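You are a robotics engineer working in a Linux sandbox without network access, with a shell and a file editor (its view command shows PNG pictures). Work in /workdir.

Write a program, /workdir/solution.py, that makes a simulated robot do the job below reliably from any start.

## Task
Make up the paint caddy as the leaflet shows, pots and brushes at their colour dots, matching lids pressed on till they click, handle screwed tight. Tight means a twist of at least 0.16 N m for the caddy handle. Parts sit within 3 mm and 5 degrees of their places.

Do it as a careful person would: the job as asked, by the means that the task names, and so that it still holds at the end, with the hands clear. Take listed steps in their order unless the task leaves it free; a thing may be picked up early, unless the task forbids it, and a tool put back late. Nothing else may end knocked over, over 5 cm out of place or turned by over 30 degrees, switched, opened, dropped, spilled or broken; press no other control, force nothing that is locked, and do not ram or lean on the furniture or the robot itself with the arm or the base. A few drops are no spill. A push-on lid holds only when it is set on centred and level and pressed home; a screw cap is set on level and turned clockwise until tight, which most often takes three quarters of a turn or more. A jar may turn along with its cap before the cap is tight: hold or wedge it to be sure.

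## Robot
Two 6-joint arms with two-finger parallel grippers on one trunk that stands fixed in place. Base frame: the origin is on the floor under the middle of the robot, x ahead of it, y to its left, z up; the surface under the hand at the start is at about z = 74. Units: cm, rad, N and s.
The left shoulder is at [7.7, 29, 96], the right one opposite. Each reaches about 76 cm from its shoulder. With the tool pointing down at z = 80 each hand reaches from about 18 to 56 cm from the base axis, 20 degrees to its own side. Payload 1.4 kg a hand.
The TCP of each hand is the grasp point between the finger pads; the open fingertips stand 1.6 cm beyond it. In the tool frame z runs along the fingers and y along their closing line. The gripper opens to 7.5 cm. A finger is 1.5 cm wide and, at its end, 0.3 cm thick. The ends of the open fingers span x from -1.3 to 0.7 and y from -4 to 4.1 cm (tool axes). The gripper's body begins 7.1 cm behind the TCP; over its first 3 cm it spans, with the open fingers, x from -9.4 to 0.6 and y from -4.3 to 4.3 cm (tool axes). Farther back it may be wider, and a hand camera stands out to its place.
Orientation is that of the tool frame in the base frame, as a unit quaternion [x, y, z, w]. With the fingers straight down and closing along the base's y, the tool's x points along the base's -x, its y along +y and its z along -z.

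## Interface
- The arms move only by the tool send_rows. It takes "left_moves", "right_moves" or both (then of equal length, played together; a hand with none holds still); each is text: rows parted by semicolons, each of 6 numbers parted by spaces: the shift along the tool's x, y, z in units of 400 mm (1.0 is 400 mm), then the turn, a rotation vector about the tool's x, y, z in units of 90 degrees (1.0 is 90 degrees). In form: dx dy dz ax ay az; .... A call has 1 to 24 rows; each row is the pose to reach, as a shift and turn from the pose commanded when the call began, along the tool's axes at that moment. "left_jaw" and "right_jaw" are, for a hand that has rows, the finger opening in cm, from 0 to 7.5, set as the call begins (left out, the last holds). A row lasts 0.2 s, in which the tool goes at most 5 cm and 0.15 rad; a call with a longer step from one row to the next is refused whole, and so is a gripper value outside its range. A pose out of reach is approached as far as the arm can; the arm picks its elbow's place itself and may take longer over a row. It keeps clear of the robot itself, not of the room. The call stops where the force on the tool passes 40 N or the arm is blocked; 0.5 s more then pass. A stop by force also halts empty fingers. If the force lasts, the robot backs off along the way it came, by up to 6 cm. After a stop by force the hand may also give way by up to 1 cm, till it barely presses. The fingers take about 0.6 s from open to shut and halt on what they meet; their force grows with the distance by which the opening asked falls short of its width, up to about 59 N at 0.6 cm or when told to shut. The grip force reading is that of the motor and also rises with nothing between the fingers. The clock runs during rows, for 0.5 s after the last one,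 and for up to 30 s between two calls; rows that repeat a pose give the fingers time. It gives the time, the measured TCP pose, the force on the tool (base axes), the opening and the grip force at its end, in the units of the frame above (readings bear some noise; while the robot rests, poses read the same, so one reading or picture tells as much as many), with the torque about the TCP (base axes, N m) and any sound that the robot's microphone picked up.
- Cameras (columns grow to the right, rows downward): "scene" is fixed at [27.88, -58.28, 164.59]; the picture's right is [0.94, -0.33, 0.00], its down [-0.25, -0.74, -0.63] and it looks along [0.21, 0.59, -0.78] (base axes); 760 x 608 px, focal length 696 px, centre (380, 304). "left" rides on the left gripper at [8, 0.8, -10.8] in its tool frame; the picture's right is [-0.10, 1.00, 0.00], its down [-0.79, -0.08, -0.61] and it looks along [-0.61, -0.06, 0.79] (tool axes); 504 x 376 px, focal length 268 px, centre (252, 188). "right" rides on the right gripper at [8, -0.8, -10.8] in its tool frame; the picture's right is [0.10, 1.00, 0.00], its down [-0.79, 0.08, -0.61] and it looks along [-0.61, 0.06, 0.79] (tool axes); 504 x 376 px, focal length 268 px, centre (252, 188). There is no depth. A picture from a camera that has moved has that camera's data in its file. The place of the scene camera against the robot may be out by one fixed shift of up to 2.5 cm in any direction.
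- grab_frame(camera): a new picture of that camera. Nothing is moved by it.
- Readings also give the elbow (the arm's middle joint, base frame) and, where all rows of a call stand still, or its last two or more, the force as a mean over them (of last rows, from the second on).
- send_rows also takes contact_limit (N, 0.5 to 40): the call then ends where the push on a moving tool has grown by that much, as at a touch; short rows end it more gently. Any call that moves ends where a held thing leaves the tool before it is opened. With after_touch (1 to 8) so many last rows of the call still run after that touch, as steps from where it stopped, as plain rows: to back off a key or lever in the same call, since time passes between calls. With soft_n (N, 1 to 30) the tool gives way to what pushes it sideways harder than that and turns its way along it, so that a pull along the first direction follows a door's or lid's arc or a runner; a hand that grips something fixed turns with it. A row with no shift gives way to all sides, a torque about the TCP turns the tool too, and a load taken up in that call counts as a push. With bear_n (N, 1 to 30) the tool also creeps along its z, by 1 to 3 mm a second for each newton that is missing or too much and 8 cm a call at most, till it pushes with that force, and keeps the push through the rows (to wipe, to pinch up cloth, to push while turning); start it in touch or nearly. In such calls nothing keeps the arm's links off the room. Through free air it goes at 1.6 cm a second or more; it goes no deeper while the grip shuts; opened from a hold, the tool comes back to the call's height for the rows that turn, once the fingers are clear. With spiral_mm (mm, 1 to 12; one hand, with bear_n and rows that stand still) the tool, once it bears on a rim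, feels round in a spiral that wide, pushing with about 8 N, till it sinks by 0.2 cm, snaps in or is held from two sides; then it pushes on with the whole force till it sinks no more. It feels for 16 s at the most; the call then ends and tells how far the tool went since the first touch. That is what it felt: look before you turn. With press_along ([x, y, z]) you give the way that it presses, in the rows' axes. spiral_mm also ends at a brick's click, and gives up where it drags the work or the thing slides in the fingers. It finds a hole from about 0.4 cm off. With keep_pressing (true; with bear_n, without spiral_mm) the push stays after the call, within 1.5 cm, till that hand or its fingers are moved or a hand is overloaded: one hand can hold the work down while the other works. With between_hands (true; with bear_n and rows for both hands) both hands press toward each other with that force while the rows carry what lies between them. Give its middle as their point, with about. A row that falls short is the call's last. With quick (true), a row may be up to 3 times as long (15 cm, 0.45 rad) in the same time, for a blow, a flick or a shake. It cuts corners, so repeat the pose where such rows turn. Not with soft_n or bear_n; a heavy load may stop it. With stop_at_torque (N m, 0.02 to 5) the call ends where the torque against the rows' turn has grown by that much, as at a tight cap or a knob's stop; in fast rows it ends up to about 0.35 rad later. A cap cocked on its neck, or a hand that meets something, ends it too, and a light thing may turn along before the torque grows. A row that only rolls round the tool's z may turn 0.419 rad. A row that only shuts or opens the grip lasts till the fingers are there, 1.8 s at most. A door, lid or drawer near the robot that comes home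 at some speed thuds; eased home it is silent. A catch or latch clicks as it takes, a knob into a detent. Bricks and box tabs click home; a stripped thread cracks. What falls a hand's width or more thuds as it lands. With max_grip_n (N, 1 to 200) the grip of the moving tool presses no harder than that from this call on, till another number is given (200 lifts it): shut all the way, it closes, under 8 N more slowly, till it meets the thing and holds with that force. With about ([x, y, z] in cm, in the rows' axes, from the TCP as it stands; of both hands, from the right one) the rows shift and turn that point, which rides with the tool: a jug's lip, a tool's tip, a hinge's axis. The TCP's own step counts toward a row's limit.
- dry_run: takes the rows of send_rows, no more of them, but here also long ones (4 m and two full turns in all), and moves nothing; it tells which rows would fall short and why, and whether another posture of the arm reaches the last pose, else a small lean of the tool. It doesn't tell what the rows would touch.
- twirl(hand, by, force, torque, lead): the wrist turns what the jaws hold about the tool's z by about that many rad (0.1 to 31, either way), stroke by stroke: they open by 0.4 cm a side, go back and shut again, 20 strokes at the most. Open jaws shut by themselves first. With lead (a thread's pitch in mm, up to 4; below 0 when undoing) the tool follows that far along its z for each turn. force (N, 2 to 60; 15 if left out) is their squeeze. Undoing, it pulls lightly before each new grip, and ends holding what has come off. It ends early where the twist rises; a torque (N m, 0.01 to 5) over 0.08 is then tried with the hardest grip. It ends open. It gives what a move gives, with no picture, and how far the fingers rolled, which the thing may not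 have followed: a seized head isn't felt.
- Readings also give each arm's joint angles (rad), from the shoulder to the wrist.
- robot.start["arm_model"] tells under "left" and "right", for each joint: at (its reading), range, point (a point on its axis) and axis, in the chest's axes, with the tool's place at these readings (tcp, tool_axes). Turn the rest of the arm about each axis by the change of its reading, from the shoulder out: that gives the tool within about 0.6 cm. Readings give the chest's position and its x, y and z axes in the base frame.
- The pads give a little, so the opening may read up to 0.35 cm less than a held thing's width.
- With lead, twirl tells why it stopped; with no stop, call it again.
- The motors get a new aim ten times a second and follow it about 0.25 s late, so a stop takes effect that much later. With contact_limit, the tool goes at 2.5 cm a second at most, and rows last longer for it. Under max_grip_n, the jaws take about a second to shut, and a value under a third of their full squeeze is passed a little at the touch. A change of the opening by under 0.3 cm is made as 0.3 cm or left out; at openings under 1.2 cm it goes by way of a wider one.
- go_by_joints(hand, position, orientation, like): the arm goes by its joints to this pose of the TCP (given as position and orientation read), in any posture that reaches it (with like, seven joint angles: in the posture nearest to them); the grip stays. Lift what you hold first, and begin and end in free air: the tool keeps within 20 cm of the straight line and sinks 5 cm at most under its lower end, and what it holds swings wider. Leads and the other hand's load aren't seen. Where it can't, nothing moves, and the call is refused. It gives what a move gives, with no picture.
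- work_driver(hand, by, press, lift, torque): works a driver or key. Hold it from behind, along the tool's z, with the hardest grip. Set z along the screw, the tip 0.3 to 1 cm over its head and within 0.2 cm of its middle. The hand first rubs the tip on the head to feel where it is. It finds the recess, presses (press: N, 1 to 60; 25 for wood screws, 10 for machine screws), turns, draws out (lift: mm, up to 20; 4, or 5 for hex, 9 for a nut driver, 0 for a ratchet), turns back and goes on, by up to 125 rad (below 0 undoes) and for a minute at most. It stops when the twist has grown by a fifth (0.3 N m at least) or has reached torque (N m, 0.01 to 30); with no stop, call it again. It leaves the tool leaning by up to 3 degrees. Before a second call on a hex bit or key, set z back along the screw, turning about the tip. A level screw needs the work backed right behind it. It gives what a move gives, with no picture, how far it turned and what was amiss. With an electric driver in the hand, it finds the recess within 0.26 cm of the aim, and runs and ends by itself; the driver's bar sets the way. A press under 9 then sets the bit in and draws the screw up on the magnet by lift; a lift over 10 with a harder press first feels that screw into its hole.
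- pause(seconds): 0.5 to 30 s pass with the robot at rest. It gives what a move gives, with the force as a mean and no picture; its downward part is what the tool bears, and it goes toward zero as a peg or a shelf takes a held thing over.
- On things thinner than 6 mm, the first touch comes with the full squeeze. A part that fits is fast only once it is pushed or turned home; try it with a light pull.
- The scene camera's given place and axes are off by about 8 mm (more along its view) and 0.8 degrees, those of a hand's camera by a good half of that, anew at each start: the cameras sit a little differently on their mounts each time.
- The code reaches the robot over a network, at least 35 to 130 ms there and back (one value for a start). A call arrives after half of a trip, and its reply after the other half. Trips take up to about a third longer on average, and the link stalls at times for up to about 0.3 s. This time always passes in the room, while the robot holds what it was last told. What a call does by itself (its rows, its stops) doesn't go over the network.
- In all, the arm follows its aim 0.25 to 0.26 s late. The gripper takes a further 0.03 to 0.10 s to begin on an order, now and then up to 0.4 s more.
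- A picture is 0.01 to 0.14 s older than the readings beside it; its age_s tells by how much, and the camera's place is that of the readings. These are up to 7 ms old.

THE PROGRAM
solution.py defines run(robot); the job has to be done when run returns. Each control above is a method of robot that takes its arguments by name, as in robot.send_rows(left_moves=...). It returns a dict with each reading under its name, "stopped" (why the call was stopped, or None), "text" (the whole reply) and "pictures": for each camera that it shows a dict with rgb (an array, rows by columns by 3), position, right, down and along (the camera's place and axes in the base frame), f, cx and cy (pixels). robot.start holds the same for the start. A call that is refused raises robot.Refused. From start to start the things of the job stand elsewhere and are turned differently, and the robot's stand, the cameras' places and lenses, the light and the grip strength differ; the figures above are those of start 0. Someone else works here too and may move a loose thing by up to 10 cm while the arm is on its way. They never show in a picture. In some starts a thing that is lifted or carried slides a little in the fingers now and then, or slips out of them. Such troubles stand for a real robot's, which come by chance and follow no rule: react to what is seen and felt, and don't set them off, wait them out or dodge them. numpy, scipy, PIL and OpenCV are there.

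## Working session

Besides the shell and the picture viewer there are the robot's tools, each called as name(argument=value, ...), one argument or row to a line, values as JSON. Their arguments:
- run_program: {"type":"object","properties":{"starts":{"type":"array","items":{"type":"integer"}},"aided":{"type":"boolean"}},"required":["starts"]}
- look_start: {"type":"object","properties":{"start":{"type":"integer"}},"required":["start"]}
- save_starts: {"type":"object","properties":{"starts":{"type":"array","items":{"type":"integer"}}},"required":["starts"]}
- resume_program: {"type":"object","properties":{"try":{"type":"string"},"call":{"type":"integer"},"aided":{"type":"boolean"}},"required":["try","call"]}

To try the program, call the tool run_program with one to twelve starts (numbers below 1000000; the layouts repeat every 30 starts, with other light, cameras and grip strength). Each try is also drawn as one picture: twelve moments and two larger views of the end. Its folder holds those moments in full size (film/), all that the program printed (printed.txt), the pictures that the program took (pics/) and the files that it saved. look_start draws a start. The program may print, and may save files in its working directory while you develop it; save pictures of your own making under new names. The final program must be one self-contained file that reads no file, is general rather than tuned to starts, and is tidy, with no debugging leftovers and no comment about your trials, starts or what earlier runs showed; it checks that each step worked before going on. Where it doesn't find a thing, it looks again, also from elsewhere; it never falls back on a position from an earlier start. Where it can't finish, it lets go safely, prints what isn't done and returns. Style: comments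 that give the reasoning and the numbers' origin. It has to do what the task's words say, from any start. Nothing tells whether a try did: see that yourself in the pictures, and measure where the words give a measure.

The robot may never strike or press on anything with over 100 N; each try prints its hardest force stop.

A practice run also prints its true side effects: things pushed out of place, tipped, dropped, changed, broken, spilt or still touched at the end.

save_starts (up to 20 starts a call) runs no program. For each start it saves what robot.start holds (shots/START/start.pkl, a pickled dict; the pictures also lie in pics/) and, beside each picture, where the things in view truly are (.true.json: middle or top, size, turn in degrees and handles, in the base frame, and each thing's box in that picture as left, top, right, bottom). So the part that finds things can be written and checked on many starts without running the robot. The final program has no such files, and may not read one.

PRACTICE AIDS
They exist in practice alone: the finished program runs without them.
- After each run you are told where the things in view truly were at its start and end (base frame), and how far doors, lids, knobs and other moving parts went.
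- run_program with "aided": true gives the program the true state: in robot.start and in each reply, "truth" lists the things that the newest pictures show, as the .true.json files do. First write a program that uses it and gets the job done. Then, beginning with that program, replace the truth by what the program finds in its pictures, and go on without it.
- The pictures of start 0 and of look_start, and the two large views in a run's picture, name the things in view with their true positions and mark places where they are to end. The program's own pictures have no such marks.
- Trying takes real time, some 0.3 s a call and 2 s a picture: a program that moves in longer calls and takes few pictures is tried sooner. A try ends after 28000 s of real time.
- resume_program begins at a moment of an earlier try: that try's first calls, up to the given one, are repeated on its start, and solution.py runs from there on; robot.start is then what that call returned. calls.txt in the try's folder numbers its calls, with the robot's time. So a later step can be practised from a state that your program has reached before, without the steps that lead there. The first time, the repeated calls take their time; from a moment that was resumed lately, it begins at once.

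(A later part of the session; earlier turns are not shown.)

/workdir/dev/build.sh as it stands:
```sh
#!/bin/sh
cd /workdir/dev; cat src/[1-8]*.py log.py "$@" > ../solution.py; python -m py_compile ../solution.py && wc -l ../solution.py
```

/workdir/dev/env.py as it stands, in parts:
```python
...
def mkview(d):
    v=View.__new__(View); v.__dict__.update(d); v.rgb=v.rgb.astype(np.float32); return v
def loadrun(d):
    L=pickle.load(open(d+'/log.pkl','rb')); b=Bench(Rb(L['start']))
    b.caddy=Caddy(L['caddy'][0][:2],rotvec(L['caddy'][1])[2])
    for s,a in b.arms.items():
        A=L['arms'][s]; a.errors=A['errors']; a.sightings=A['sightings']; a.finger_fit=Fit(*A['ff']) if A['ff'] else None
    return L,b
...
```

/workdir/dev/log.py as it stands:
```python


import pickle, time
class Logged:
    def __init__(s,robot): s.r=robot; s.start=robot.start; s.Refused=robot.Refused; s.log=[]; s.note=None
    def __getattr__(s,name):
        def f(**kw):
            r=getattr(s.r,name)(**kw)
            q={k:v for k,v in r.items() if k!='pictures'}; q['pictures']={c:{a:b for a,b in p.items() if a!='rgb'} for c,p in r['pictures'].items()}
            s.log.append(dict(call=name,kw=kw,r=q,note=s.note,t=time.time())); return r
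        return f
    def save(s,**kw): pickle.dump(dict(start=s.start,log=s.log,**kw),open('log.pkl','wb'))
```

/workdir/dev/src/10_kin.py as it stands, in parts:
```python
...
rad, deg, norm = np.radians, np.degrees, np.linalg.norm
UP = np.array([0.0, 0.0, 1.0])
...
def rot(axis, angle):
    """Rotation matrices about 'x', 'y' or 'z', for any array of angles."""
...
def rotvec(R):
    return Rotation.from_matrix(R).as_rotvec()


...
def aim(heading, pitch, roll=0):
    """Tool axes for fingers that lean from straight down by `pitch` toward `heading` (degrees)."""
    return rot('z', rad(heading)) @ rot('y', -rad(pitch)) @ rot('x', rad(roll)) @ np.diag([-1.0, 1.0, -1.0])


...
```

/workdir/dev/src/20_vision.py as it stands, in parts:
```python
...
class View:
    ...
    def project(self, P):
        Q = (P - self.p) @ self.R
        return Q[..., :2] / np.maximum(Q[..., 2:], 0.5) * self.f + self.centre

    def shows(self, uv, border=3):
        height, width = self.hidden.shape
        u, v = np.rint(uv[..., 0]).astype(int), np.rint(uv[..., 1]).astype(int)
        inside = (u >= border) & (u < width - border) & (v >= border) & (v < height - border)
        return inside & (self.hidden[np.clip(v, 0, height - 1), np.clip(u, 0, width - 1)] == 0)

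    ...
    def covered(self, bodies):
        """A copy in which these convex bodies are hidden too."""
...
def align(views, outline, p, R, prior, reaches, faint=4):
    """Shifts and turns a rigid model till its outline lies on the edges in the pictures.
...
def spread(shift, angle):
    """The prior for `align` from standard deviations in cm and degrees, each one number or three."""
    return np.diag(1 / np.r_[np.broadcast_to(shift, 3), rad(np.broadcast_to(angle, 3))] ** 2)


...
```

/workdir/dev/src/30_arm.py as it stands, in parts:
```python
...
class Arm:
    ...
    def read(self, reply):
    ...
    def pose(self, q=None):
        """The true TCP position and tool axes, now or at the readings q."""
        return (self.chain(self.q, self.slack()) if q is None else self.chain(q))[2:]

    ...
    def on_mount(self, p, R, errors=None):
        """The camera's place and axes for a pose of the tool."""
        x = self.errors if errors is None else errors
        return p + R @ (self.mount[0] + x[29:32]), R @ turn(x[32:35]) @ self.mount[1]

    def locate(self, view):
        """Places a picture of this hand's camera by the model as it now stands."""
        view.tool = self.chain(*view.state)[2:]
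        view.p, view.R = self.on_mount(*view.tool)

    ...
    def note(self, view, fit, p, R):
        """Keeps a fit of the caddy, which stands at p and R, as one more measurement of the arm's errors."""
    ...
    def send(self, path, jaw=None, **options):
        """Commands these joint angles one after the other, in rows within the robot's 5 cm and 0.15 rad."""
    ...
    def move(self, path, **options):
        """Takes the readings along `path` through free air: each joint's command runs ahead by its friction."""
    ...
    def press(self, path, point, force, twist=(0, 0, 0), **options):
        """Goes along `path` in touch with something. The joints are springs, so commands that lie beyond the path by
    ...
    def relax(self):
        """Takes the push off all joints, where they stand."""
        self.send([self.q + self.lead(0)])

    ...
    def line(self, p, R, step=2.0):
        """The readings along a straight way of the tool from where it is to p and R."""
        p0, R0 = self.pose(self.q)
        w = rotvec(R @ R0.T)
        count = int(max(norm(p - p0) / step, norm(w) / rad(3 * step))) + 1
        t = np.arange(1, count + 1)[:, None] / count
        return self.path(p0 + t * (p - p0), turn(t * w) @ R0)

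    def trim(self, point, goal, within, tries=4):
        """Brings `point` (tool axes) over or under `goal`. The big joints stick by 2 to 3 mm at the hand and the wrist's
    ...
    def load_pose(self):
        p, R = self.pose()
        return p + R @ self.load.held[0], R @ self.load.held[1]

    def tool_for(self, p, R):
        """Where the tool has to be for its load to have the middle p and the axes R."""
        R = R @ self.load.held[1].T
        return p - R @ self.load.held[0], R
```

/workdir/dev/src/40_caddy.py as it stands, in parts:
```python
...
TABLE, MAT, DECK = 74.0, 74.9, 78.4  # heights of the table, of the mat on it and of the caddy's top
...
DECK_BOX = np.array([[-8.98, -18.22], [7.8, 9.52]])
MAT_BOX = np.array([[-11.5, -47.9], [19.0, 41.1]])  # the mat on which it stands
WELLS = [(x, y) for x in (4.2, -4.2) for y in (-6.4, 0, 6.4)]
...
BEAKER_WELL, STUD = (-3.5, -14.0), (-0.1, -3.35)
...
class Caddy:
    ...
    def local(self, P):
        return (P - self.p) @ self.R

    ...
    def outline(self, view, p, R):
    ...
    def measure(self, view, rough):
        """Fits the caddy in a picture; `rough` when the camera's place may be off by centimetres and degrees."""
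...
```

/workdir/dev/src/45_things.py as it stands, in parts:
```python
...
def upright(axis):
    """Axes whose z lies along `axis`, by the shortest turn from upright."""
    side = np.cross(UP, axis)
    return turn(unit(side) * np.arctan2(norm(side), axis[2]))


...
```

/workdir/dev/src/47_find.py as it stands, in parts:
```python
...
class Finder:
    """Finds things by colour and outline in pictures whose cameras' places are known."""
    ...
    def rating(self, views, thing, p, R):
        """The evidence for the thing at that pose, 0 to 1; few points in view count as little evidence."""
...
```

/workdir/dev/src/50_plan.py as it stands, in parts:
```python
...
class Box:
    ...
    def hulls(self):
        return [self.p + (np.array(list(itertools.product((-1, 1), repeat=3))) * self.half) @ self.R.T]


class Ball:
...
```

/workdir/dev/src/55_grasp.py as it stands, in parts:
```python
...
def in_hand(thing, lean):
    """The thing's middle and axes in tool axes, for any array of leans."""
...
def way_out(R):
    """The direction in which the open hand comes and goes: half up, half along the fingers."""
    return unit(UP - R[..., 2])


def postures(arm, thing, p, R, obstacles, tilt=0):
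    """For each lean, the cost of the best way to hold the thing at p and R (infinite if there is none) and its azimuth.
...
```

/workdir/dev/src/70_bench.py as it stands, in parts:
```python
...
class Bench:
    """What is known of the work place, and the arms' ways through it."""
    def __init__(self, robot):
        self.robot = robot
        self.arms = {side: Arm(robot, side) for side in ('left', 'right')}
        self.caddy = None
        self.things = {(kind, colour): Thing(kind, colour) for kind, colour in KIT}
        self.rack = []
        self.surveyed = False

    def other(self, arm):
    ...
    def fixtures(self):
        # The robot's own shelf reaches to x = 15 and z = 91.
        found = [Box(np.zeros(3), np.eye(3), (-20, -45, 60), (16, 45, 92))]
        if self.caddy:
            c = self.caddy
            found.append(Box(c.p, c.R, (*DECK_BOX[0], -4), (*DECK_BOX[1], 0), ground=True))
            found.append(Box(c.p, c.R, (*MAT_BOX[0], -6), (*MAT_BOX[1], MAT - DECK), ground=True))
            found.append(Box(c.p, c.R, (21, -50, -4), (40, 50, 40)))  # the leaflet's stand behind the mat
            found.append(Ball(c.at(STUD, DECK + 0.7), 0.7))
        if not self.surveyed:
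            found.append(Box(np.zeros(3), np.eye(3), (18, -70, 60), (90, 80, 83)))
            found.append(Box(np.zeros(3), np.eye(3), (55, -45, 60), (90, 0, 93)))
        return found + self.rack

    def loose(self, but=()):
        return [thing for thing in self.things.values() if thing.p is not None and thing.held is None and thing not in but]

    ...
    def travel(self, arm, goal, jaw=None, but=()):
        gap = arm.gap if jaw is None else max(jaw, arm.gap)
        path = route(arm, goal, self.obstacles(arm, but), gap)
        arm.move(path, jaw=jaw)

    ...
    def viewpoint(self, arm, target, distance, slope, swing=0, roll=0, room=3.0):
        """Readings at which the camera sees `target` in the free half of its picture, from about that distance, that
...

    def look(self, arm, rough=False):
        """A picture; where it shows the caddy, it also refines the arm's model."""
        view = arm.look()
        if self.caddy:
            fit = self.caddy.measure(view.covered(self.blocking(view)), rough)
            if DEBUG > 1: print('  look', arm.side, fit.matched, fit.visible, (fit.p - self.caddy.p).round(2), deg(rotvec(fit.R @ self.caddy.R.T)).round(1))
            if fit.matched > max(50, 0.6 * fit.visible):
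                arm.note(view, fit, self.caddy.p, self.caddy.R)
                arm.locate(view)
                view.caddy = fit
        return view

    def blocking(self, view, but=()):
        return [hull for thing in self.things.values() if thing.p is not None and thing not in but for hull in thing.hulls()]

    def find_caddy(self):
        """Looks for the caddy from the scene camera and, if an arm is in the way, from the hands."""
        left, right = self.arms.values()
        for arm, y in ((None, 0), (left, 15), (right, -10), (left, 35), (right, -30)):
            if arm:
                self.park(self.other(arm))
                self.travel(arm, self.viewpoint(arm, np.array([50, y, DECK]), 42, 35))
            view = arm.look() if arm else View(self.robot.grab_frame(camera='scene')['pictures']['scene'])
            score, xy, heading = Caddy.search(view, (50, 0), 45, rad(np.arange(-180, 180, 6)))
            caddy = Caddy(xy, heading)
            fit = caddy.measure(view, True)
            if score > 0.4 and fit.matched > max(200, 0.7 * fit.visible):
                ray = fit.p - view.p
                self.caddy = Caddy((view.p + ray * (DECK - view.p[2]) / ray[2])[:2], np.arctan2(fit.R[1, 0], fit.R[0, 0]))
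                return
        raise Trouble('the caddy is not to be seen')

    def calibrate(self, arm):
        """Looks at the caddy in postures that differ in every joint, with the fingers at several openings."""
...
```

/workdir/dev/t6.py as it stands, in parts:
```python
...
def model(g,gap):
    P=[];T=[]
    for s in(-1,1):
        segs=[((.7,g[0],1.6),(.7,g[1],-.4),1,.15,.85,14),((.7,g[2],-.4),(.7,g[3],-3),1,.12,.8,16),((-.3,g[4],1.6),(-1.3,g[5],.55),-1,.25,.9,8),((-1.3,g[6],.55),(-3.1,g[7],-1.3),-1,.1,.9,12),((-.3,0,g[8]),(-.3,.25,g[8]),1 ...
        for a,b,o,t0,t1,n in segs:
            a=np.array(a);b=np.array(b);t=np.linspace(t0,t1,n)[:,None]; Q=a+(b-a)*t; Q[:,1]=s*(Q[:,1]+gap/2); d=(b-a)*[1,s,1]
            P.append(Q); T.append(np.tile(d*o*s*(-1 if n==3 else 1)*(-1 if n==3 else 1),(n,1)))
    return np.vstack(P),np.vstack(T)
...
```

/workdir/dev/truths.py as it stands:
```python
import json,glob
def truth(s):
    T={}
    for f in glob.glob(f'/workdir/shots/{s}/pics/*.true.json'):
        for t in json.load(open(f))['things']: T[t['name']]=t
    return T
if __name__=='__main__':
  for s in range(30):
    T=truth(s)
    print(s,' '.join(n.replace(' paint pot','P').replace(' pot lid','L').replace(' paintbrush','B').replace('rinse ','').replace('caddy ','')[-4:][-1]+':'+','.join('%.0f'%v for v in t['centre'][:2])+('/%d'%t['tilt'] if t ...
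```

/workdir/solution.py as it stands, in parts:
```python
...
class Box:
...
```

View /workdir/v/m.png

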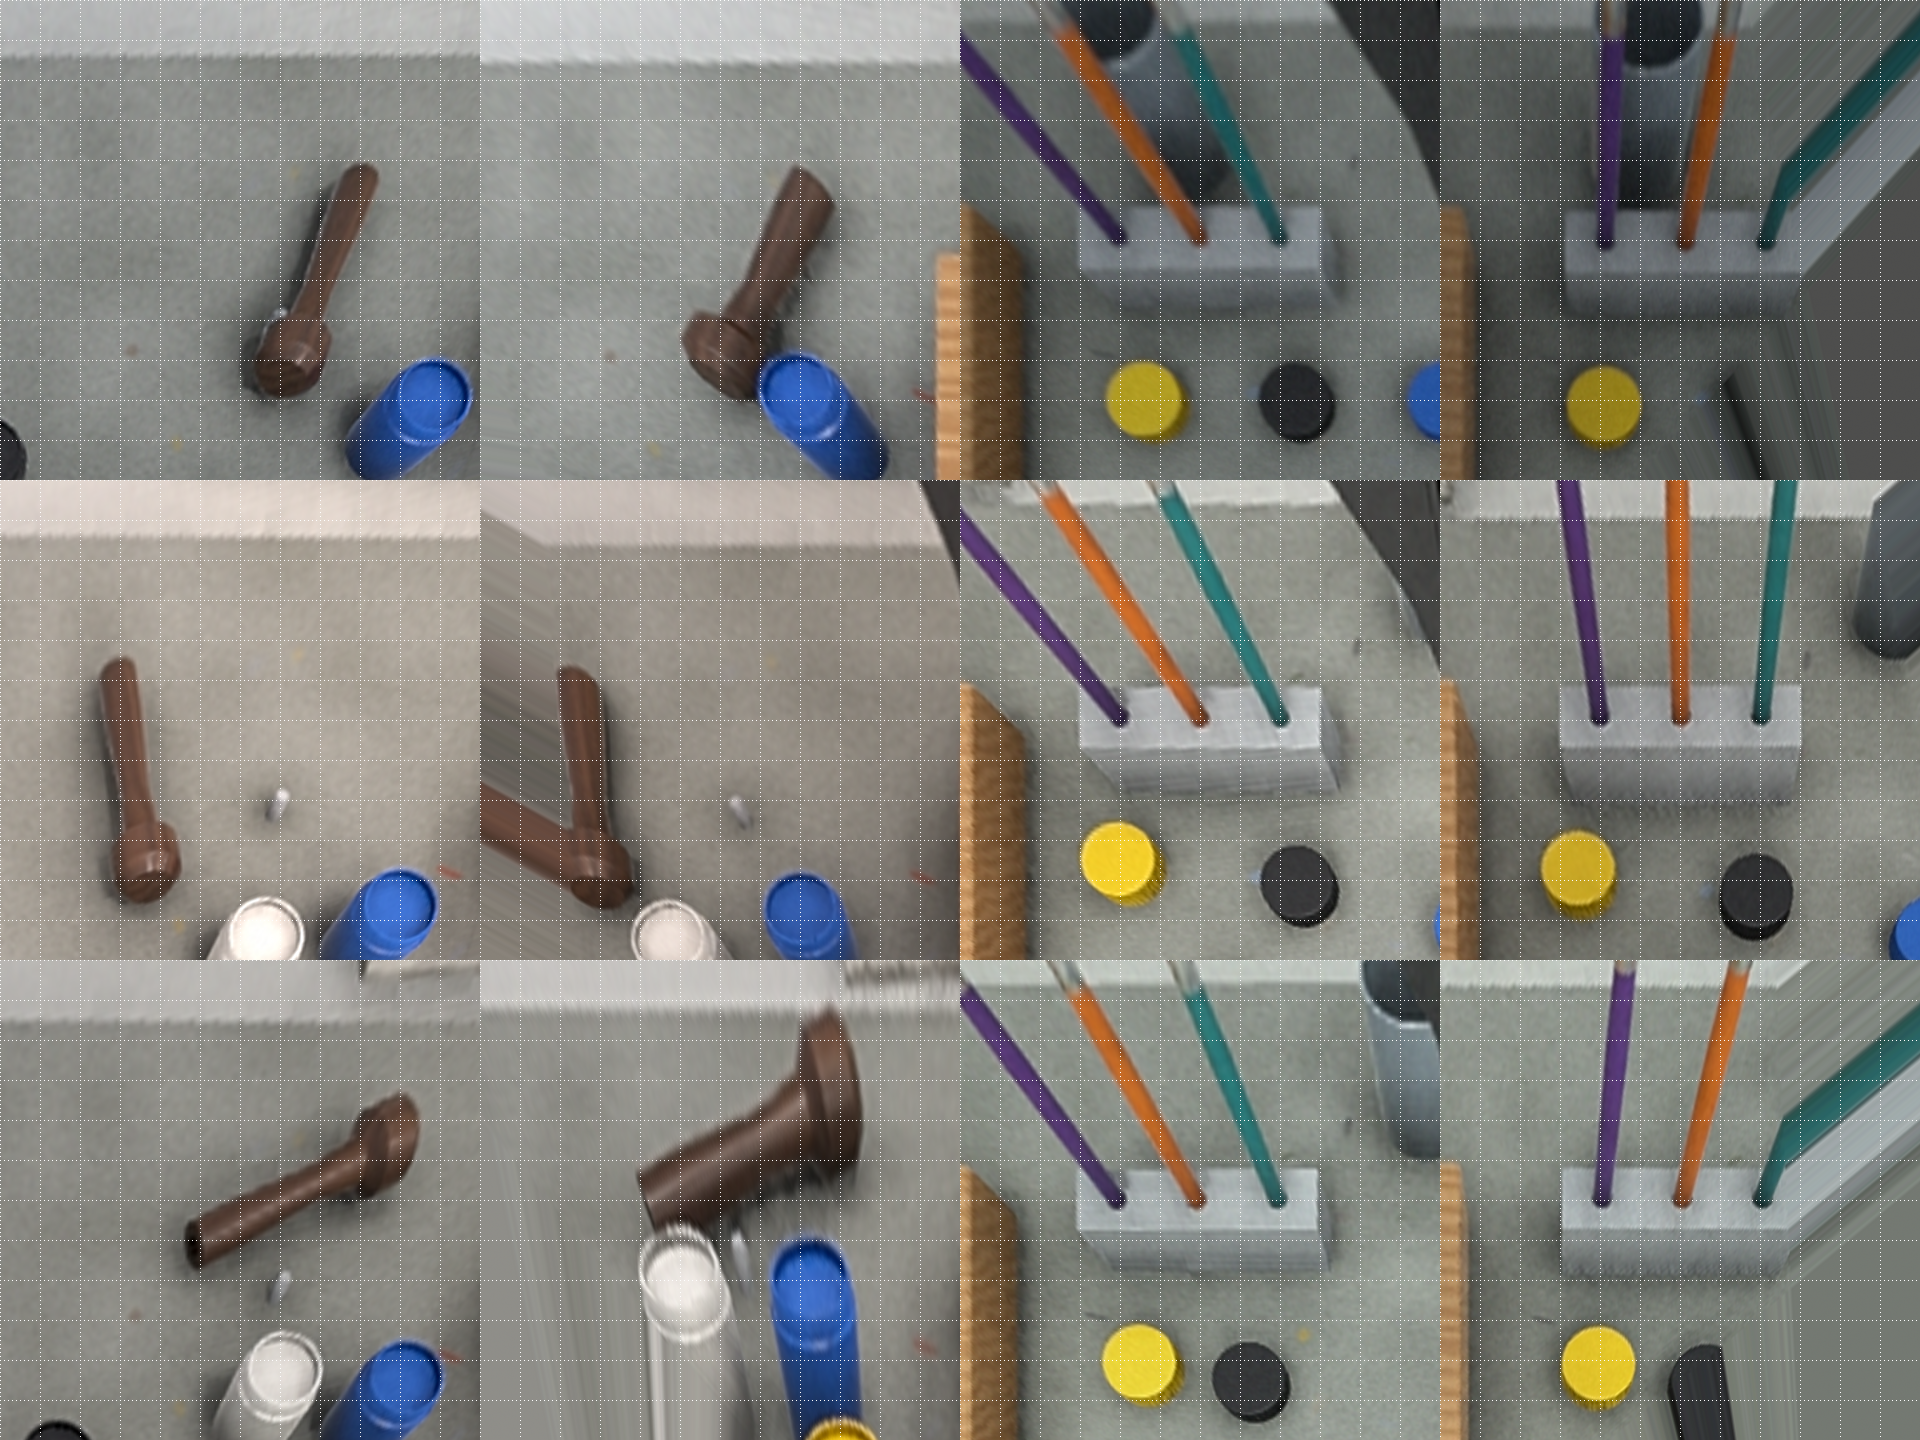

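```bash
cd /workdir/dev && python - <<'E'
s=open('src/40_caddy.py').read()
s=s.replace("[19.0, 41.1]])  # the mat on which it stands","[21.1, 41.1]])  # the mat on which it stands\nPEG = (7.05, 20.4)  # a pin of 1.4 cm on the mat")
open('src/40_caddy.py','w').write(s)
s=open('src/70_bench.py').read()
s=s.replace("Box(c.p, c.R, (21, -50, -4), (40, 50, 40))","Box(c.p, c.R, (22, -50, -4), (40, 50, 40))")
s=s.replace("            found.append(Ball(c.at(STUD, DECK + 0.7), 0.7))\n","            found += [Ball(c.at(STUD, DECK + 0.8), 0.5), Ball(c.at(PEG, MAT + 0.9), 0.45)]\n")
a=s.index("    def look("); b=s.index("    def find_caddy(")
s=s[:a]+'''    def look(self, arm, rough=False):
        """A picture; where it shows the caddy, it also refines the arm's model."""
        view = arm.look()
        view.caddy = self.caddy
        if self.caddy:
            free = view.covered(self.blocking())
            fit = self.caddy.measure(free, rough)
            if fit.matched > max(50, 0.6 * fit.visible):
                arm.note(view, fit, self.caddy.p, self.caddy.R)
                arm.locate(view)
                # What the model still misses is the same for the caddy and the hand in this picture, and drops out.
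                free.p, free.R = view.p, view.R
                view.caddy = copy.copy(self.caddy)
                view.caddy.p, view.caddy.R = align([free], self.caddy.outline, self.caddy.p, self.caddy.R, spread(0.15, 0.25), (3, 2, 2), 7)[:2]
            if DEBUG > 1: print('  look', arm.side, fit.matched, fit.visible, (view.caddy.at((0,0)) - self.caddy.p).round(2))
        return view

    def blocking(self, but=()):
        for arm in self.arms.values():
            if arm.load:
                arm.load.p, arm.load.R = arm.load_pose()
        return [hull for thing in self.things.values() if thing.p is not None and thing not in but for hull in thing.hulls()]

'''+s[b:]
s=s.replace("        self.rack = []\n","        self.rack = []\n        self.finder = None\n")
s=s.replace("np.arctan2(fit.R[1, 0], fit.R[0, 0]))\n","np.arctan2(fit.R[1, 0], fit.R[0, 0]))\n                self.finder = Finder(self.caddy)\n")
open('src/70_bench.py','w').write(s)
E
cat > src/80_skills.py <<'E'


# ---------------------------------------------------------------- handling

class Hands(Bench):
    """Picking up, carrying and putting in."""

    def approach(self, arm, p, R, jaw=None, but=(), back=5.0):
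        self.travel(arm, arm.path(p + back * way_out(R), R), jaw, but)

    def pick(self, arm, thing, lean, azimuth):
        grip = GRIPS[thing.kind]
        held = in_hand(thing, np.array(lean))

        def tool():
            R = thing.R @ aim(azimuth, lean)
            return thing.p - R @ held[0], R
        self.approach(arm, *tool(), jaw=min(grip.width + OPENING + 1, 7.5))
        view = self.look(arm)
        views = [view.covered(self.blocking([thing]))]
        fit = align(views, thing.shape.outline, thing.p, thing.R, spread((0.3, 0.3, 0.1), 2), (7, 5, 3, 2, 2))
        if DEBUG: print('  pre', fit.matched, fit.visible, (fit.p - thing.p).round(2), 'rating %.2f' % self.finder.rating(views, thing, fit.p, fit.R))
        thing.p, thing.R = fit.p, fit.R
        p, R = tool()
        arm.move(arm.line(p + 1.5 * way_out(R), R), jaw=grip.width + OPENING)
        arm.move(arm.line(p, R))
        arm.trim(np.zeros(3), p, 0.12, 2)
        if DEBUG: print('  at', (arm.pose()[0] - p).round(2))
        arm.grip(0, max_grip_n=grip.force)
        arm.send([arm.command] * 3)
        if DEBUG: print('  gap', arm.gap, arm.reply[arm.side + '_gripper_force'])
        p, R = arm.pose()
        thing.held, arm.load = ((R.T @ (thing.p - p)) * [1, 0, 1], held[1]), thing
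        arm.move(arm.line(p + grip.lift * UP, R))
        self.feel(arm, self.look(arm))

    def feel(self, arm, view):
        """Measures how the load lies in the fingers."""
        thing = arm.load
        view = copy.copy(view)
        view.p, view.R = arm.on_mount(np.zeros(3), np.eye(3))
        fit = align([view], thing.shape.outline, *thing.held, spread((0.5, 0.1, 0.5), (3, 8, 3)), (10, 7, 5, 3, 2, 2))
        if DEBUG: print('  held', fit.matched, fit.visible, (fit.p - thing.held[0]).round(2), deg(rotvec(fit.R @ thing.held[1].T)).round(1))
        thing.held = fit.p, fit.R

    def let_go(self, arm):
        thing = arm.load
        thing.p, thing.R = arm.load_pose()
        arm.relax()
        arm.load = thing.held = None
        arm.grip(GRIPS[thing.kind].width + 1.0)
        arm.send([arm.command] * 2)
        p, R = arm.pose()
        arm.move(arm.line(p + 4 * way_out(R), R))

    def sink(self, arm, xy, azimuth, radius, tilt=10):
        """Puts a flat-bottomed round thing into a well that is hardly wider."""
        thing = arm.load
        r, half = thing.shape.radius, thing.shape.half
        R = self.caddy.R @ rot('z', rad(azimuth))
        ahead = R[:, 0]
        edge = np.array([-r, 0, -half])  # the near edge of its bottom, which is lowest when it leans toward the hand

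        def tool(caddy, inside, height, lean):
            axes = R @ rot('y', -rad(lean))
            return arm.tool_for(caddy.at(xy, DECK + height) + (inside - radius) * ahead - axes @ edge, axes)
        self.travel(arm, arm.path(*tool(self.caddy, 0.4, 3, tilt)))
        view = self.look(arm)
        self.feel(arm, view)
        caddy, point = view.caddy, thing.held[0] + thing.held[1] @ edge
        arm.move(arm.line(*tool(caddy, 0.4, 0.5, tilt)))
        goal = caddy.at(xy) + (0.4 - radius) * ahead
        arm.trim(point, goal, 0.1)

        def where():
            p, axes = arm.load_pose()
            at = (p + axes @ edge - caddy.at(xy)) @ R + [radius, 0, 0]
            return at.round(2), deg(rotvec(R.T @ axes)).round(1)
        if DEBUG: print('  over', *where())
        depth = GRIPS[thing.kind].tips + half - 0.5
        for steps, down, back in ((((0.4, 0.2, tilt), (0.4, -0.1, tilt), (0.4, -0.3, tilt)), 1.5, 0),
                                  (((0.3, -0.35, tilt), (0.2, -0.4, tilt), (0.1, -0.5, tilt), (0.1, -0.6, tilt)), 2.5, 1.5),
                                  (((0.1, -0.7, 0.7 * tilt), (0.1, -0.8, 0.4 * tilt), (0.05, -1.0, 0), (0.05, -depth, 0)), 2.5, 0.5)):
            path = np.array([arm.path(*tool(caddy, *step)) for step in steps])
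            arm.press(path, point, -down * UP - back * ahead)
            if DEBUG: print('  in', *where())
        return -where()[0][2] > depth - 0.5
E
cat > aid.py <<'E'

ORG=np.array([54.7,29.4,DECK])
def tname(n): return tuple(n.replace('paint pot','pot').replace('pot lid','lid').replace('paintbrush','brush').replace('rinse','grey').replace('caddy','brown').split()[::-1])
def truths(robot):
    T={}
    for r in [robot.start]+[l['r'] for l in robot.log]:
        tr=r.get('truth') or []
        if isinstance(tr,dict): tr=tr.get('things',sum([v if isinstance(v,list) else v['things'] for v in tr.values()],[]))
        for t in tr: T[tname(t['name'])]=t
    return T
def world(b,robot):
    if not hasattr(b,'off'): b.off=truths(robot)['brush','orange']['centre'][1]
    return lambda c: b.caddy.p+b.caddy.R@(np.array(c)-ORG-[0,b.off,0])
def tell(b,robot,key,xy=None):
    t=truths(robot)[key]; p=b.caddy.local(world(b,robot)(t['centre']))
    print('  TRUE',key,(p-np.r_[xy if xy is not None else (0,0),0]).round(2),'tilt',t['tilt'],'yaw',t['yaw'],t['foot_top_z'])
def fromtruth(b,robot):
    W=world(b,robot)
    for k,t in truths(robot).items():
        th=b.things[k]; th.p=W(t['centre']); y=rad(t['yaw']); tl=rad(t['tilt'])
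        th.R=np.eye(3) if t['tilt']<8 else upright(np.array([np.sin(tl)*np.cos(y),np.sin(tl)*np.sin(y),np.cos(tl)]))
    b.surveyed=True
    b.rack=[Box(b.caddy.at((6.5,-29.4),MAT),b.caddy.R,(-1.5,-6,0),(1.5,6,3))]
def keep(b,robot):
    robot.save(caddy=(b.caddy.p,b.caddy.R),arms={s:dict(errors=a.errors,sightings=a.sightings,mount=a.mount,ff=tuple(a.finger_fit or ()),trail=a.trail) for s,a in b.arms.items()},views=getattr(b,'kept',[]))
_look=Bench.look
def look_(self,arm,rough=False):
    v=_look(self,arm,rough)
    self.__dict__.setdefault('kept',[]).append((arm.side,dict(rgb=v.rgb.astype(np.uint8),hidden=v.hidden,p=v.p,R=v.R,f=v.f,centre=v.centre,gap=v.gap,tool=v.tool,state=v.state,call=len(self.robot.log),
        load=arm.load and (arm.load.kind,arm.load.colour,arm.load.held),things={k:(t.p,t.R) for k,t in self.things.items()})))
    return v
Bench.look=look_
E
cat > expC.py <<'E'

DEBUG=1
def run(robot):
    np.set_printoptions(precision=2,suppress=True,linewidth=200)
    robot=Logged(robot); b=Hands(robot)
    try:
        b.find_caddy(); a=b.arms['left']; b.calibrate(a)
        b.travel(a,b.viewpoint(a,b.caddy.at((-8,28),MAT),42,20)); b.look(a)
        fromtruth(b,robot)
        for c,xy in zip(PAINTS,WELLS):
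            th=b.things['pot',c]
            if th.p is None or th.R[2,2]<.99: continue
            ob=b.fixtures()+b.loose([th])
            c0,a0=postures(a,th,th.p,th.R,ob); c1,a1=postures(a,th,b.caddy.at(xy,DECK+.8),b.caddy.R,ob,10)
            cost=c0+c1+((LEANS-25)/30)**2; i=cost.argmin()
            print(c,'lean',LEANS[i],a0[i],a1[i],'cost %.1f'%cost[i])
            if cost[i]>20: continue
            b.pick(a,th,LEANS[i],a0[i])
            print('  ok',b.sink(a,xy,a1[i],1.86))
            b.let_go(a); b.look(a); tell(b,robot,('pot',c),xy); th.p=b.caddy.at(xy,DECK); th.R=np.eye(3)
    finally: keep(b,robot)
E
./build.sh aid.py expC.py
```

```text
1371 ../solution.py
```

run_program(
  starts=[0,1],
  aided=true,
)

```text
start 0: the program ran to its end; ended at 191 s after 157 calls; force stops 0; side effects: none; picture: runs/011_start0/film.png
truly, at the start (base frame, cm): white paint pot middle [50.2, 37.4, 77.0], turned -49.0 degrees; yellow paint pot middle [33.0, 27.7, 76.1], turned -119.0 degrees; red paint pot middle [46.6, 51.7, 77.0], turned 37.0 degrees; blue paint pot middle [55.9, 28.6, 77.0], turned -81.0 degrees; green paint pot middle [27.5, 39.2, 76.1], turned -1.0 degrees; black paint pot middle [53.5, 48.0, 77.0], turned 158.0 degrees; orange paintbrush middle [61.2, -16.0, 83.3], turned -90.0 degrees; purple paintbrush middle [61.2, -12.0, 83.3], turned -90.0 degrees; teal paintbrush middle [61.2, -20.0, 83.3], turned -90.0 degrees; rinse beaker middle [68.0, -13.8, 78.2], turned 75.0 degrees; white pot lid middle [42.9, -23.3, 75.2], turned -19.0 degrees; yellow pot lid middle [54.2, -12.0, 75.4], turned -90.0 degrees; red pot lid middle [49.8, -34.0, 75.4], turned -170.0 degrees; blue pot lid middle [54.2, -28.0, 75.4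], turned -90.0 degrees; green pot lid middle [33.1, -15.9, 74.5], turned -22.0 degrees; black pot lid middle [54.2, -20.0, 75.4], turned -90.0 degrees
truly, at the end (base frame, cm): white paint pot middle [58.9, 19.9, 78.4], turned -75.0 degrees; yellow paint pot middle [59.0, 13.3, 78.4], turned -113.0 degrees; red paint pot middle [58.9, 7.1, 78.4], turned -10.0 degrees; blue paint pot middle [50.6, 19.7, 78.4], turned -91.0 degrees; green paint pot middle [50.5, 13.5, 78.4], turned -77.0 degrees; black paint pot middle [50.5, 7.0, 78.4], turned 108.0 degrees; orange paintbrush middle [61.2, -16.0, 83.3], turned -90.0 degrees; purple paintbrush middle [61.2, -12.0, 83.3], turned -90.0 degrees; teal paintbrush middle [61.2, -20.0, 83.3], turned -90.0 degrees; rinse beaker middle [68.0, -13.8, 78.2], turned 75.0 degrees; white pot lid middle [42.9, -23.3, 75.2], turned -19.0 degrees; yellow pot lid middle [54.2, -12.0, 75.4], turned -90.0 degrees; red pot lid middle [49.8, -34.0, 75.4], turned -170.0 degrees; blue pot lid middle [54.2, -28.0, 75.4], turned -90.0 degrees; green pot lid middle [33.1, -15.9, 74.5], turned -22.0 degrees; black pot lid middle [54.2, -20.0, 75.4], turned -90.0 degrees
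05 -0.15] [  0.2 -10.   -0.1]
  in [ 0.31 -0.01 -1.65] [ 0.5 -1.1 -0.3]
  ok True
  TRUE ('pot', 'red') [-0.   0.1  0. ] tilt 0 yaw -10.0 [76.3, 80.5]
yellow lean 25 330 340 cost 0.1
  pre 71 89 [ 0.41 -0.14 -0.2 ] rating 0.58
  at [ 0.07 -0.04 -0.32]
  gap 3.46 32.8
  held 60 62 [-0.42 -0.04  0.03] [-0.1  2.1 -0.2]
  held 51 61 [ 0.21  0.02 -0.48] [ 0.4 -1.9 -0. ]
  over [0.45 0.04 0.44] [ -0.7 -10.3  -0.3]
  in [ 0.46  0.07 -0.26] [ -0.4 -10.1  -0.1]
  in [ 0.37 -0.07 -0.91] [ -0.4 -10.7  -0.2]
  in [ 0.25  0.02 -0.94] [-0.5 -1.2 -0.1]
  ok True
  TRUE ('pot', 'yellow') [ 0.1 -0.1  0. ] tilt 0 yaw -113.0 [76.3, 80.5]
white lean 25 10 350 cost 0.0
  pre 67 90 [ 0.11  0.02 -0.  ] rating 0.32
  at [-0.07 -0.05  0.01]
  gap 3.46 32.3
  held 54 67 [-0.25 -0.05  0.14] [-0.7  3.6 -0.8]
  held 53 67 [ 0.08 -0.05 -0.13] [-1.4  2.1  0.2]
  over [ 0.46 -0.06  0.46] [  0.1 -10.5  -0.4]
  in [ 0.31 -0.1  -0.37] [ 0.1 -9.8 -0.4]
  in [ 0.29 -0.07 -0.76] [  0.2 -10.5  -0.4]
  in [ 0.21 -0.04 -1.59] [ 0.1 -0.8 -0.3]
  ok True
  TRUE ('pot', 'white') [-0.   0.1  0. ] tilt 0 yaw -75.0 [76.3, 80.5]
black lean 25 20 330 cost 0.0
  pre 73 90 [ 0.38 -0.02 -0.25] rating 0.66
  at [ 0.03 -0.1   0.16]
  gap 3.46 31.5
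  held 69 71 [-0.26 -0.02 -0.07] [-0.1  1.7  0.3]
  held 65 72 [ 0.02 -0.02 -0.06] [-0.5  1.9 -0.5]
  over [0.54 0.06 0.42] [  0.6 -10.4  -0. ]
  in [ 0.4  -0.03 -0.35] [ 0.4 -9.9 -0.1]
  in [ 0.45 -0.14 -0.75] [  0.2 -10.9  -0.3]
  in [ 0.3  -0.15 -1.79] [-0.5 -1.1 -0.2]
  ok True
  TRUE ('pot', 'black') [-0.  0.  0.] tilt 0 yaw 108.0 [76.3, 80.5]
green lean 15 60 340 cost 0.2
  pre 66 84 [ 0.17  0.16 -0.13] rating 0.42
  at [ 0.02 -0.02 -0.27]
  gap 3.46 32.6
  held 58 59 [-0.48 -0.04  0.13] [-0.9  2.2 -0. ]
  held 57 59 [-0.    0.01  0.  ] [ 2.3  0.5 -1.3]
  over [ 0.74 -0.02  0.6 ] [ -0.6 -10.9  -0.3]
  in [ 0.31  0.08 -0.22] [ -0.3 -10.1  -0.2]
  in [ 0.26  0.01 -0.29] [ -0.4 -10.2  -0.1]
  in [ 0.43  0.06 -1.43] [-0.2 -1.3 -0.1]
  ok True
  TRUE ('pot', 'green') [-0.   0.1  0. ] tilt 0 yaw -77.0 [76.3, 80.5]
blue lean 25 0 350 cost 0.0
  pre 68 92 [ 0.19 -0.02 -0.13] rating 0.61
  at [-0.12  0.02  0.12]
  gap 3.46 32.9
  held 58 67 [-0.23 -0.04  0.02] [-1.5  5.4 -0.3]
  held 60 67 [-0. -0. -0.] [-0.4  0.5 -0.3]
  over [0.43 0.05 0.56] [  0.3 -10.   -0.3]
  in [ 0.26  0.1  -0.17] [ 0.1 -9.8 -0.2]
  in [ 0.22 -0.05 -0.23] [  0.1 -10.2  -0.3]
  in [ 0.41 -0.06 -1.5 ] [ 0.4 -1.4 -0.4]
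  ok True
  TRUE ('pot', 'blue') [ 0.1 -0.1  0. ] tilt 0 yaw -91.0 [76.3, 80.5]

start 1: the program ran to its end; ended at 186 s after 158 calls; force stops 0; side effects: none; picture: runs/011_start1/film.png
truly, at the start (base frame, cm): white paint pot middle [53.1, 41.7, 77.0], turned 168.0 degrees; yellow paint pot middle [46.3, 28.1, 77.0], turned 164.0 degrees; red paint pot middle [45.6, 47.7, 77.0], turned -40.0 degrees; blue paint pot middle [55.1, 31.6, 77.0], turned 44.0 degrees; green paint pot middle [31.3, 25.7, 76.1], turned 99.0 degrees; black paint pot middle [53.0, 52.0, 77.0], turned 146.0 degrees; orange paintbrush middle [61.2, -16.0, 83.3], turned -90.0 degrees; purple paintbrush middle [61.2, -12.0, 83.3], turned -90.0 degrees; teal paintbrush middle [61.2, -20.0, 83.3], turned -90.0 degrees; rinse beaker middle [71.2, -28.3, 78.2], turned 152.0 degrees; white pot lid middle [31.9, -11.4, 74.5], turned -32.0 degrees; yellow pot lid middle [54.2, -12.0, 75.4], turned -90.0 degrees; red pot lid middle [44.4, -34.5, 75.2], turned 100.0 degrees; blue pot lid middle [48.3, -26.9, 75.4], turned 100.0 degrees; green pot lid middle [37.7, 1.4, 74.5], turned -97.0 degrees; black pot lid middle [55.3, -21.4, 75.4], turned 164.0 degrees
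truly, at the end (base frame, cm): white paint pot middle [58.9, 19.8, 78.4], turned 138.0 degrees; yellow paint pot middle [58.9, 13.4, 78.4], turned 145.0 degrees; blue paint pot middle [50.5, 19.9, 78.4], turned 34.0 degrees; green paint pot middle [50.5, 13.5, 78.4], turned 120.0 degrees; black paint pot middle [50.4, 7.1, 78.4], turned 85.0 degrees; orange paintbrush middle [61.2, -16.0, 83.3], turned -90.0 degrees; purple paintbrush middle [61.2, -12.0, 83.3], turned -90.0 degrees; teal paintbrush middle [61.2, -20.0, 83.3], turned -90.0 degrees; rinse beaker middle [71.2, -28.3, 78.2], turned 152.0 degrees; white pot lid middle [31.9, -11.4, 74.5], turned -32.0 degrees; red pot lid middle [44.4, -34.5, 75.2], turned 100.0 degrees; blue pot lid middle [48.3, -26.9, 75.4], turned 100.0 degrees; black pot lid middle [55.3, -21.4, 75.4], turned 164.0 degrees; caddy handle middle [61.0, 42.4, 76.2], turned -41.0 degrees; paint caddy block middle [54.2, 9.0, 77.3], turned -90.0 degrees; paint caddy work board middle [59.7, 9.0, 75.9], turned -90.0 degrees
.3]
  in [0.16 0.16 0.09] [ 0.2 -9.3 -0.3]
  in [-0.08  0.01 -1.38] [ 0.2 -0.5 -0.1]
  ok True
  TRUE ('pot', 'red') [-6.7 40.2 -1.4] tilt 0 yaw -45.0 [74.9, 79.1]
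yellow lean 25 0 340 cost 0.0
  pre 76 93 [0.3  0.   0.03] rating 0.78
  at [-0.12 -0.11 -0.07]
  gap 3.47 31.8
  held 51 65 [-0.26 -0.01  0.1 ] [ 0.   2.5 -0.6]
  held 50 65 [-0.02  0.    0.02] [ 0.2  0.3 -0.2]
  over [ 0.44 -0.03  0.46] [ -0.2 -10.1   0.2]
  in [ 0.54 -0.04 -0.34] [ -0.4 -10.3   0.2]
  in [ 0.5  -0.18 -0.76] [ -0.2 -10.5  -0.1]
  in [ 0.38 -0.09 -1.54] [-0.6 -1.2  0.1]
  ok True
  TRUE ('pot', 'yellow') [-0.  0.  0.] tilt 0 yaw 145.0 [76.3, 80.5]
white lean 25 20 350 cost 0.0
  pre 83 95 [0.29 0.15 0.03] rating 0.35
  at [0.04 0.03 0.06]
  gap 3.43 30.9
  held 60 74 [-0.15 -0.01 -0.01] [-0.1  7.1 -0.2]
  held 52 75 [ 0.29  0.01 -0.18] [ 0.2 -7.4  0.2]
  over [ 0.44 -0.05  0.34] [ 0.3 -9.8  0.2]
  in [ 0.24 -0.04 -0.58] [ 0.3 -9.5  0.2]
  in [ 0.18 -0.13 -1.17] [  0.3 -10.1   0.2]
  in [ 0.07 -0.02 -1.9 ] [ 0.3 -0.4  0.2]
  ok True
  TRUE ('pot', 'white') [-0.  0.  0.] tilt 0 yaw 138.0 [76.3, 80.5]
black lean 25 30 330 cost 0.0
  pre 83 94 [ 0.5   0.1  -0.16] rating 0.52
  at [-0.06  0.02  0.12]
  gap 3.47 30.9
  held 71 73 [-0.15 -0.01 -0.12] [ 1.2  4.3 -1.4]
  held 59 74 [ 0.    0.   -0.02] [-0.4  1.  -0.1]
  over [ 0.13 -0.07  0.34] [-0.5 -9.4 -0.3]
  in [ 0.07 -0.18 -0.11] [-0.5 -9.3 -0.3]
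  in [ 0.08 -0.12 -0.23] [-0.5 -9.9 -0.3]
  in [ 0.29 -0.08 -1.62] [-0.6 -0.9 -0.2]
  ok True
  TRUE ('pot', 'black') [-0.1  0.1  0. ] tilt 0 yaw 85.0 [76.3, 80.5]
green lean 20 320 340 cost 0.2
  pre 77 93 [ 0.32 -0.16 -0.16] rating 0.40
  at [-0.06 -0.1   0.45]
  gap 3.47 30.9
  held 59 72 [-0.13 -0.03 -0.01] [-0.7  5.   0.2]
  held 57 72 [ 0.02 -0.04 -0.05] [-1.6  1.1  0.3]
  over [ 0.42 -0.09  0.66] [  0.  -10.3   0.6]
  in [ 0.4  -0.07 -0.21] [  0.1 -10.    0.3]
  in [ 0.41 -0.14 -0.55] [  0.2 -10.6   0.3]
  in [ 0.35 -0.13 -1.67] [ 0.2 -1.2  0.2]
  ok True
  TRUE ('pot', 'green') [-0.   0.1  0. ] tilt 0 yaw 120.0 [76.3, 80.5]
blue lean 25 0 350 cost 0.0
  pre 78 92 [ 0.25 -0.11 -0.2 ] rating 0.63
  at [-0.21  0.01 -0.04]
  gap 3.47 31.0
  held 60 65 [-0.27 -0.02 -0.03] [0.8 2.8 0.2]
  held 56 65 [ 0.01  0.01 -0.02] [0.4 0.6 0.3]
  over [ 0.52 -0.04 -0.18] [  0.2 -10.2   0.1]
  in [ 0.45  0.02 -0.32] [  0.2 -10.    0.1]
  in [ 0.41 -0.04 -0.63] [  0.1 -10.7   0.1]
  in [ 0.33 -0.   -1.57] [ 0.3 -1.5  0. ]
  ok True
  TRUE ('pot', 'blue') [-0.   0.1  0. ] tilt 0 yaw 34.0 [76.3, 80.5]
```

```bash
cd /workdir/dev && head -12 ../runs/011_start1/printed.txt; cat >> env.py <<'E'
def kept(d):
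    L,b=loadrun(d if '/' in d else glob.glob('/workdir/runs/'+d)[0]); V=[]
    for s,vd in L['views']: v=mkview(vd); v.arm=b.arms[s]; V.append(v)
    b.finder=Finder(b.caddy)
    return L,b,V
def draw(v,outl=(),k=1,box=None):
    im=v.rgb.clip(0,255).astype(np.uint8); x0,y0,x1,y1=box or (0,0,im.shape[1],im.shape[0])
    M=np.array([[1/k,0,x0-.5+.5/k],[0,1/k,y0-.5+.5/k]])
    im=cv2.warpAffine(im,M,(int((x1-x0)*k),int((y1-y0)*k)),flags=cv2.INTER_CUBIC|cv2.WARP_INVERSE_MAP)
    for P in outl:
        uv=v.project(P); sh=v.shows(uv)
        for (x,y),s in zip((uv-[x0,y0]+.5)*k-.5,sh): cv2.circle(im,(int(round(x)),int(round(y))),1 if k>1 else 0,(255,0,255) if s else (0,255,255),-1)
    return im
def sheet(ims,n=4,name='m'):
    ims=list(ims)
    while len(ims)%n: ims.append(0*ims[0])
    cv2.imwrite('/workdir/v/%s.png'%name,np.vstack([np.hstack(ims[i:i+n]) for i in range(0,len(ims),n)])[...,::-1])
E
cat > t17.py <<'E'
from env import *
L,b,V=kept('011_start0'); ims=[]
for v in V[7:19]:
    o=[]
    if v.load:
        k,c,h=v.load; o=[SHAPES[k].outline(v,v.tool[0]+v.tool[1]@h[0],v.tool[1]@h[1])[0]]
    ims.append(draw(v,o))
sheet(ims)
E
python t17.py
```

```text
red lean 30 20 340 cost 0.1
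  pre 18 83 [-0.08 -0.02  0.03] rating 0.01
  at [-0.04  0.02 -0.02]
  gap 0.0 40.2
  held 26 73 [ 0.98  0.18 -2.15] [ 0.  14.7 -0.2]
  held 35 78 [ 0.72  0.05 -0.61] [ 3.2  9.4 -4.1]
  over [0.27 0.03 0.72] [-0.2 -9.4 -1.1]
  in [0.24 0.18 0.13] [ 0.  -9.3 -0.3]
  in [0.16 0.16 0.09] [ 0.2 -9.3 -0.3]
  in [-0.08  0.01 -1.38] [ 0.2 -0.5 -0.1]
  ok True
  TRUE ('pot', 'red') [-6.7 40.2 -1.4] tilt 0 yaw -45.0 [74.9, 79.1]
```

View /workdir/v/m.png

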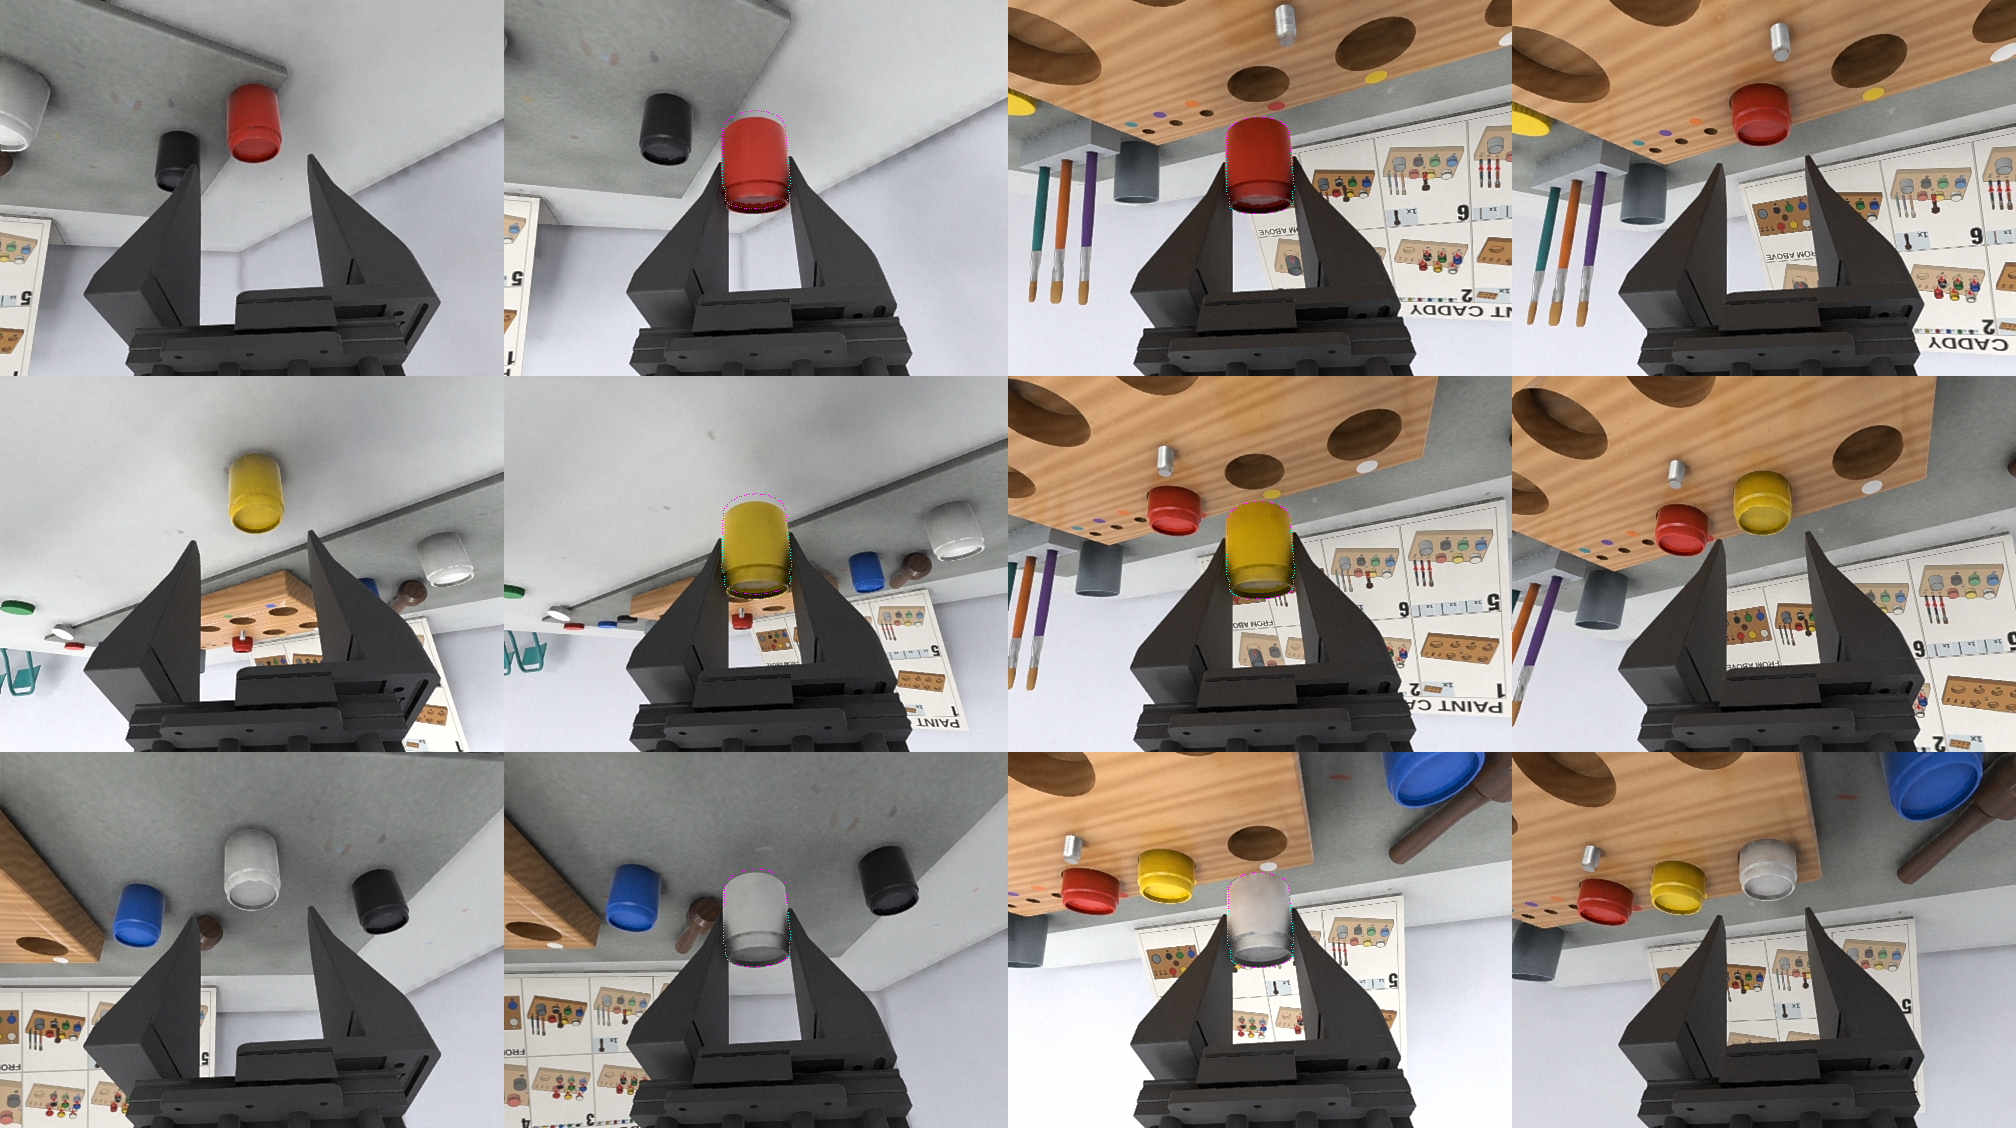

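```bash
cd /workdir/dev && cat > t17.py <<'E'
from env import *
L,b,V=kept('011_start0'); ims=[]
for i in (9,13,17,21,7,11,15,14):
    v=V[i];o=[]
    if v.load:
        k,c,h=V[i+0].load; o=[SHAPES[k].outline(v,v.tool[0]+v.tool[1]@h[0],v.tool[1]@h[1])[0]]
    ims.append(draw(v,o,4,(190,105,310,225) if v.load else (190,65,310,185)))
sheet(ims)
E
python t17.py
```

```text
(no output)
```

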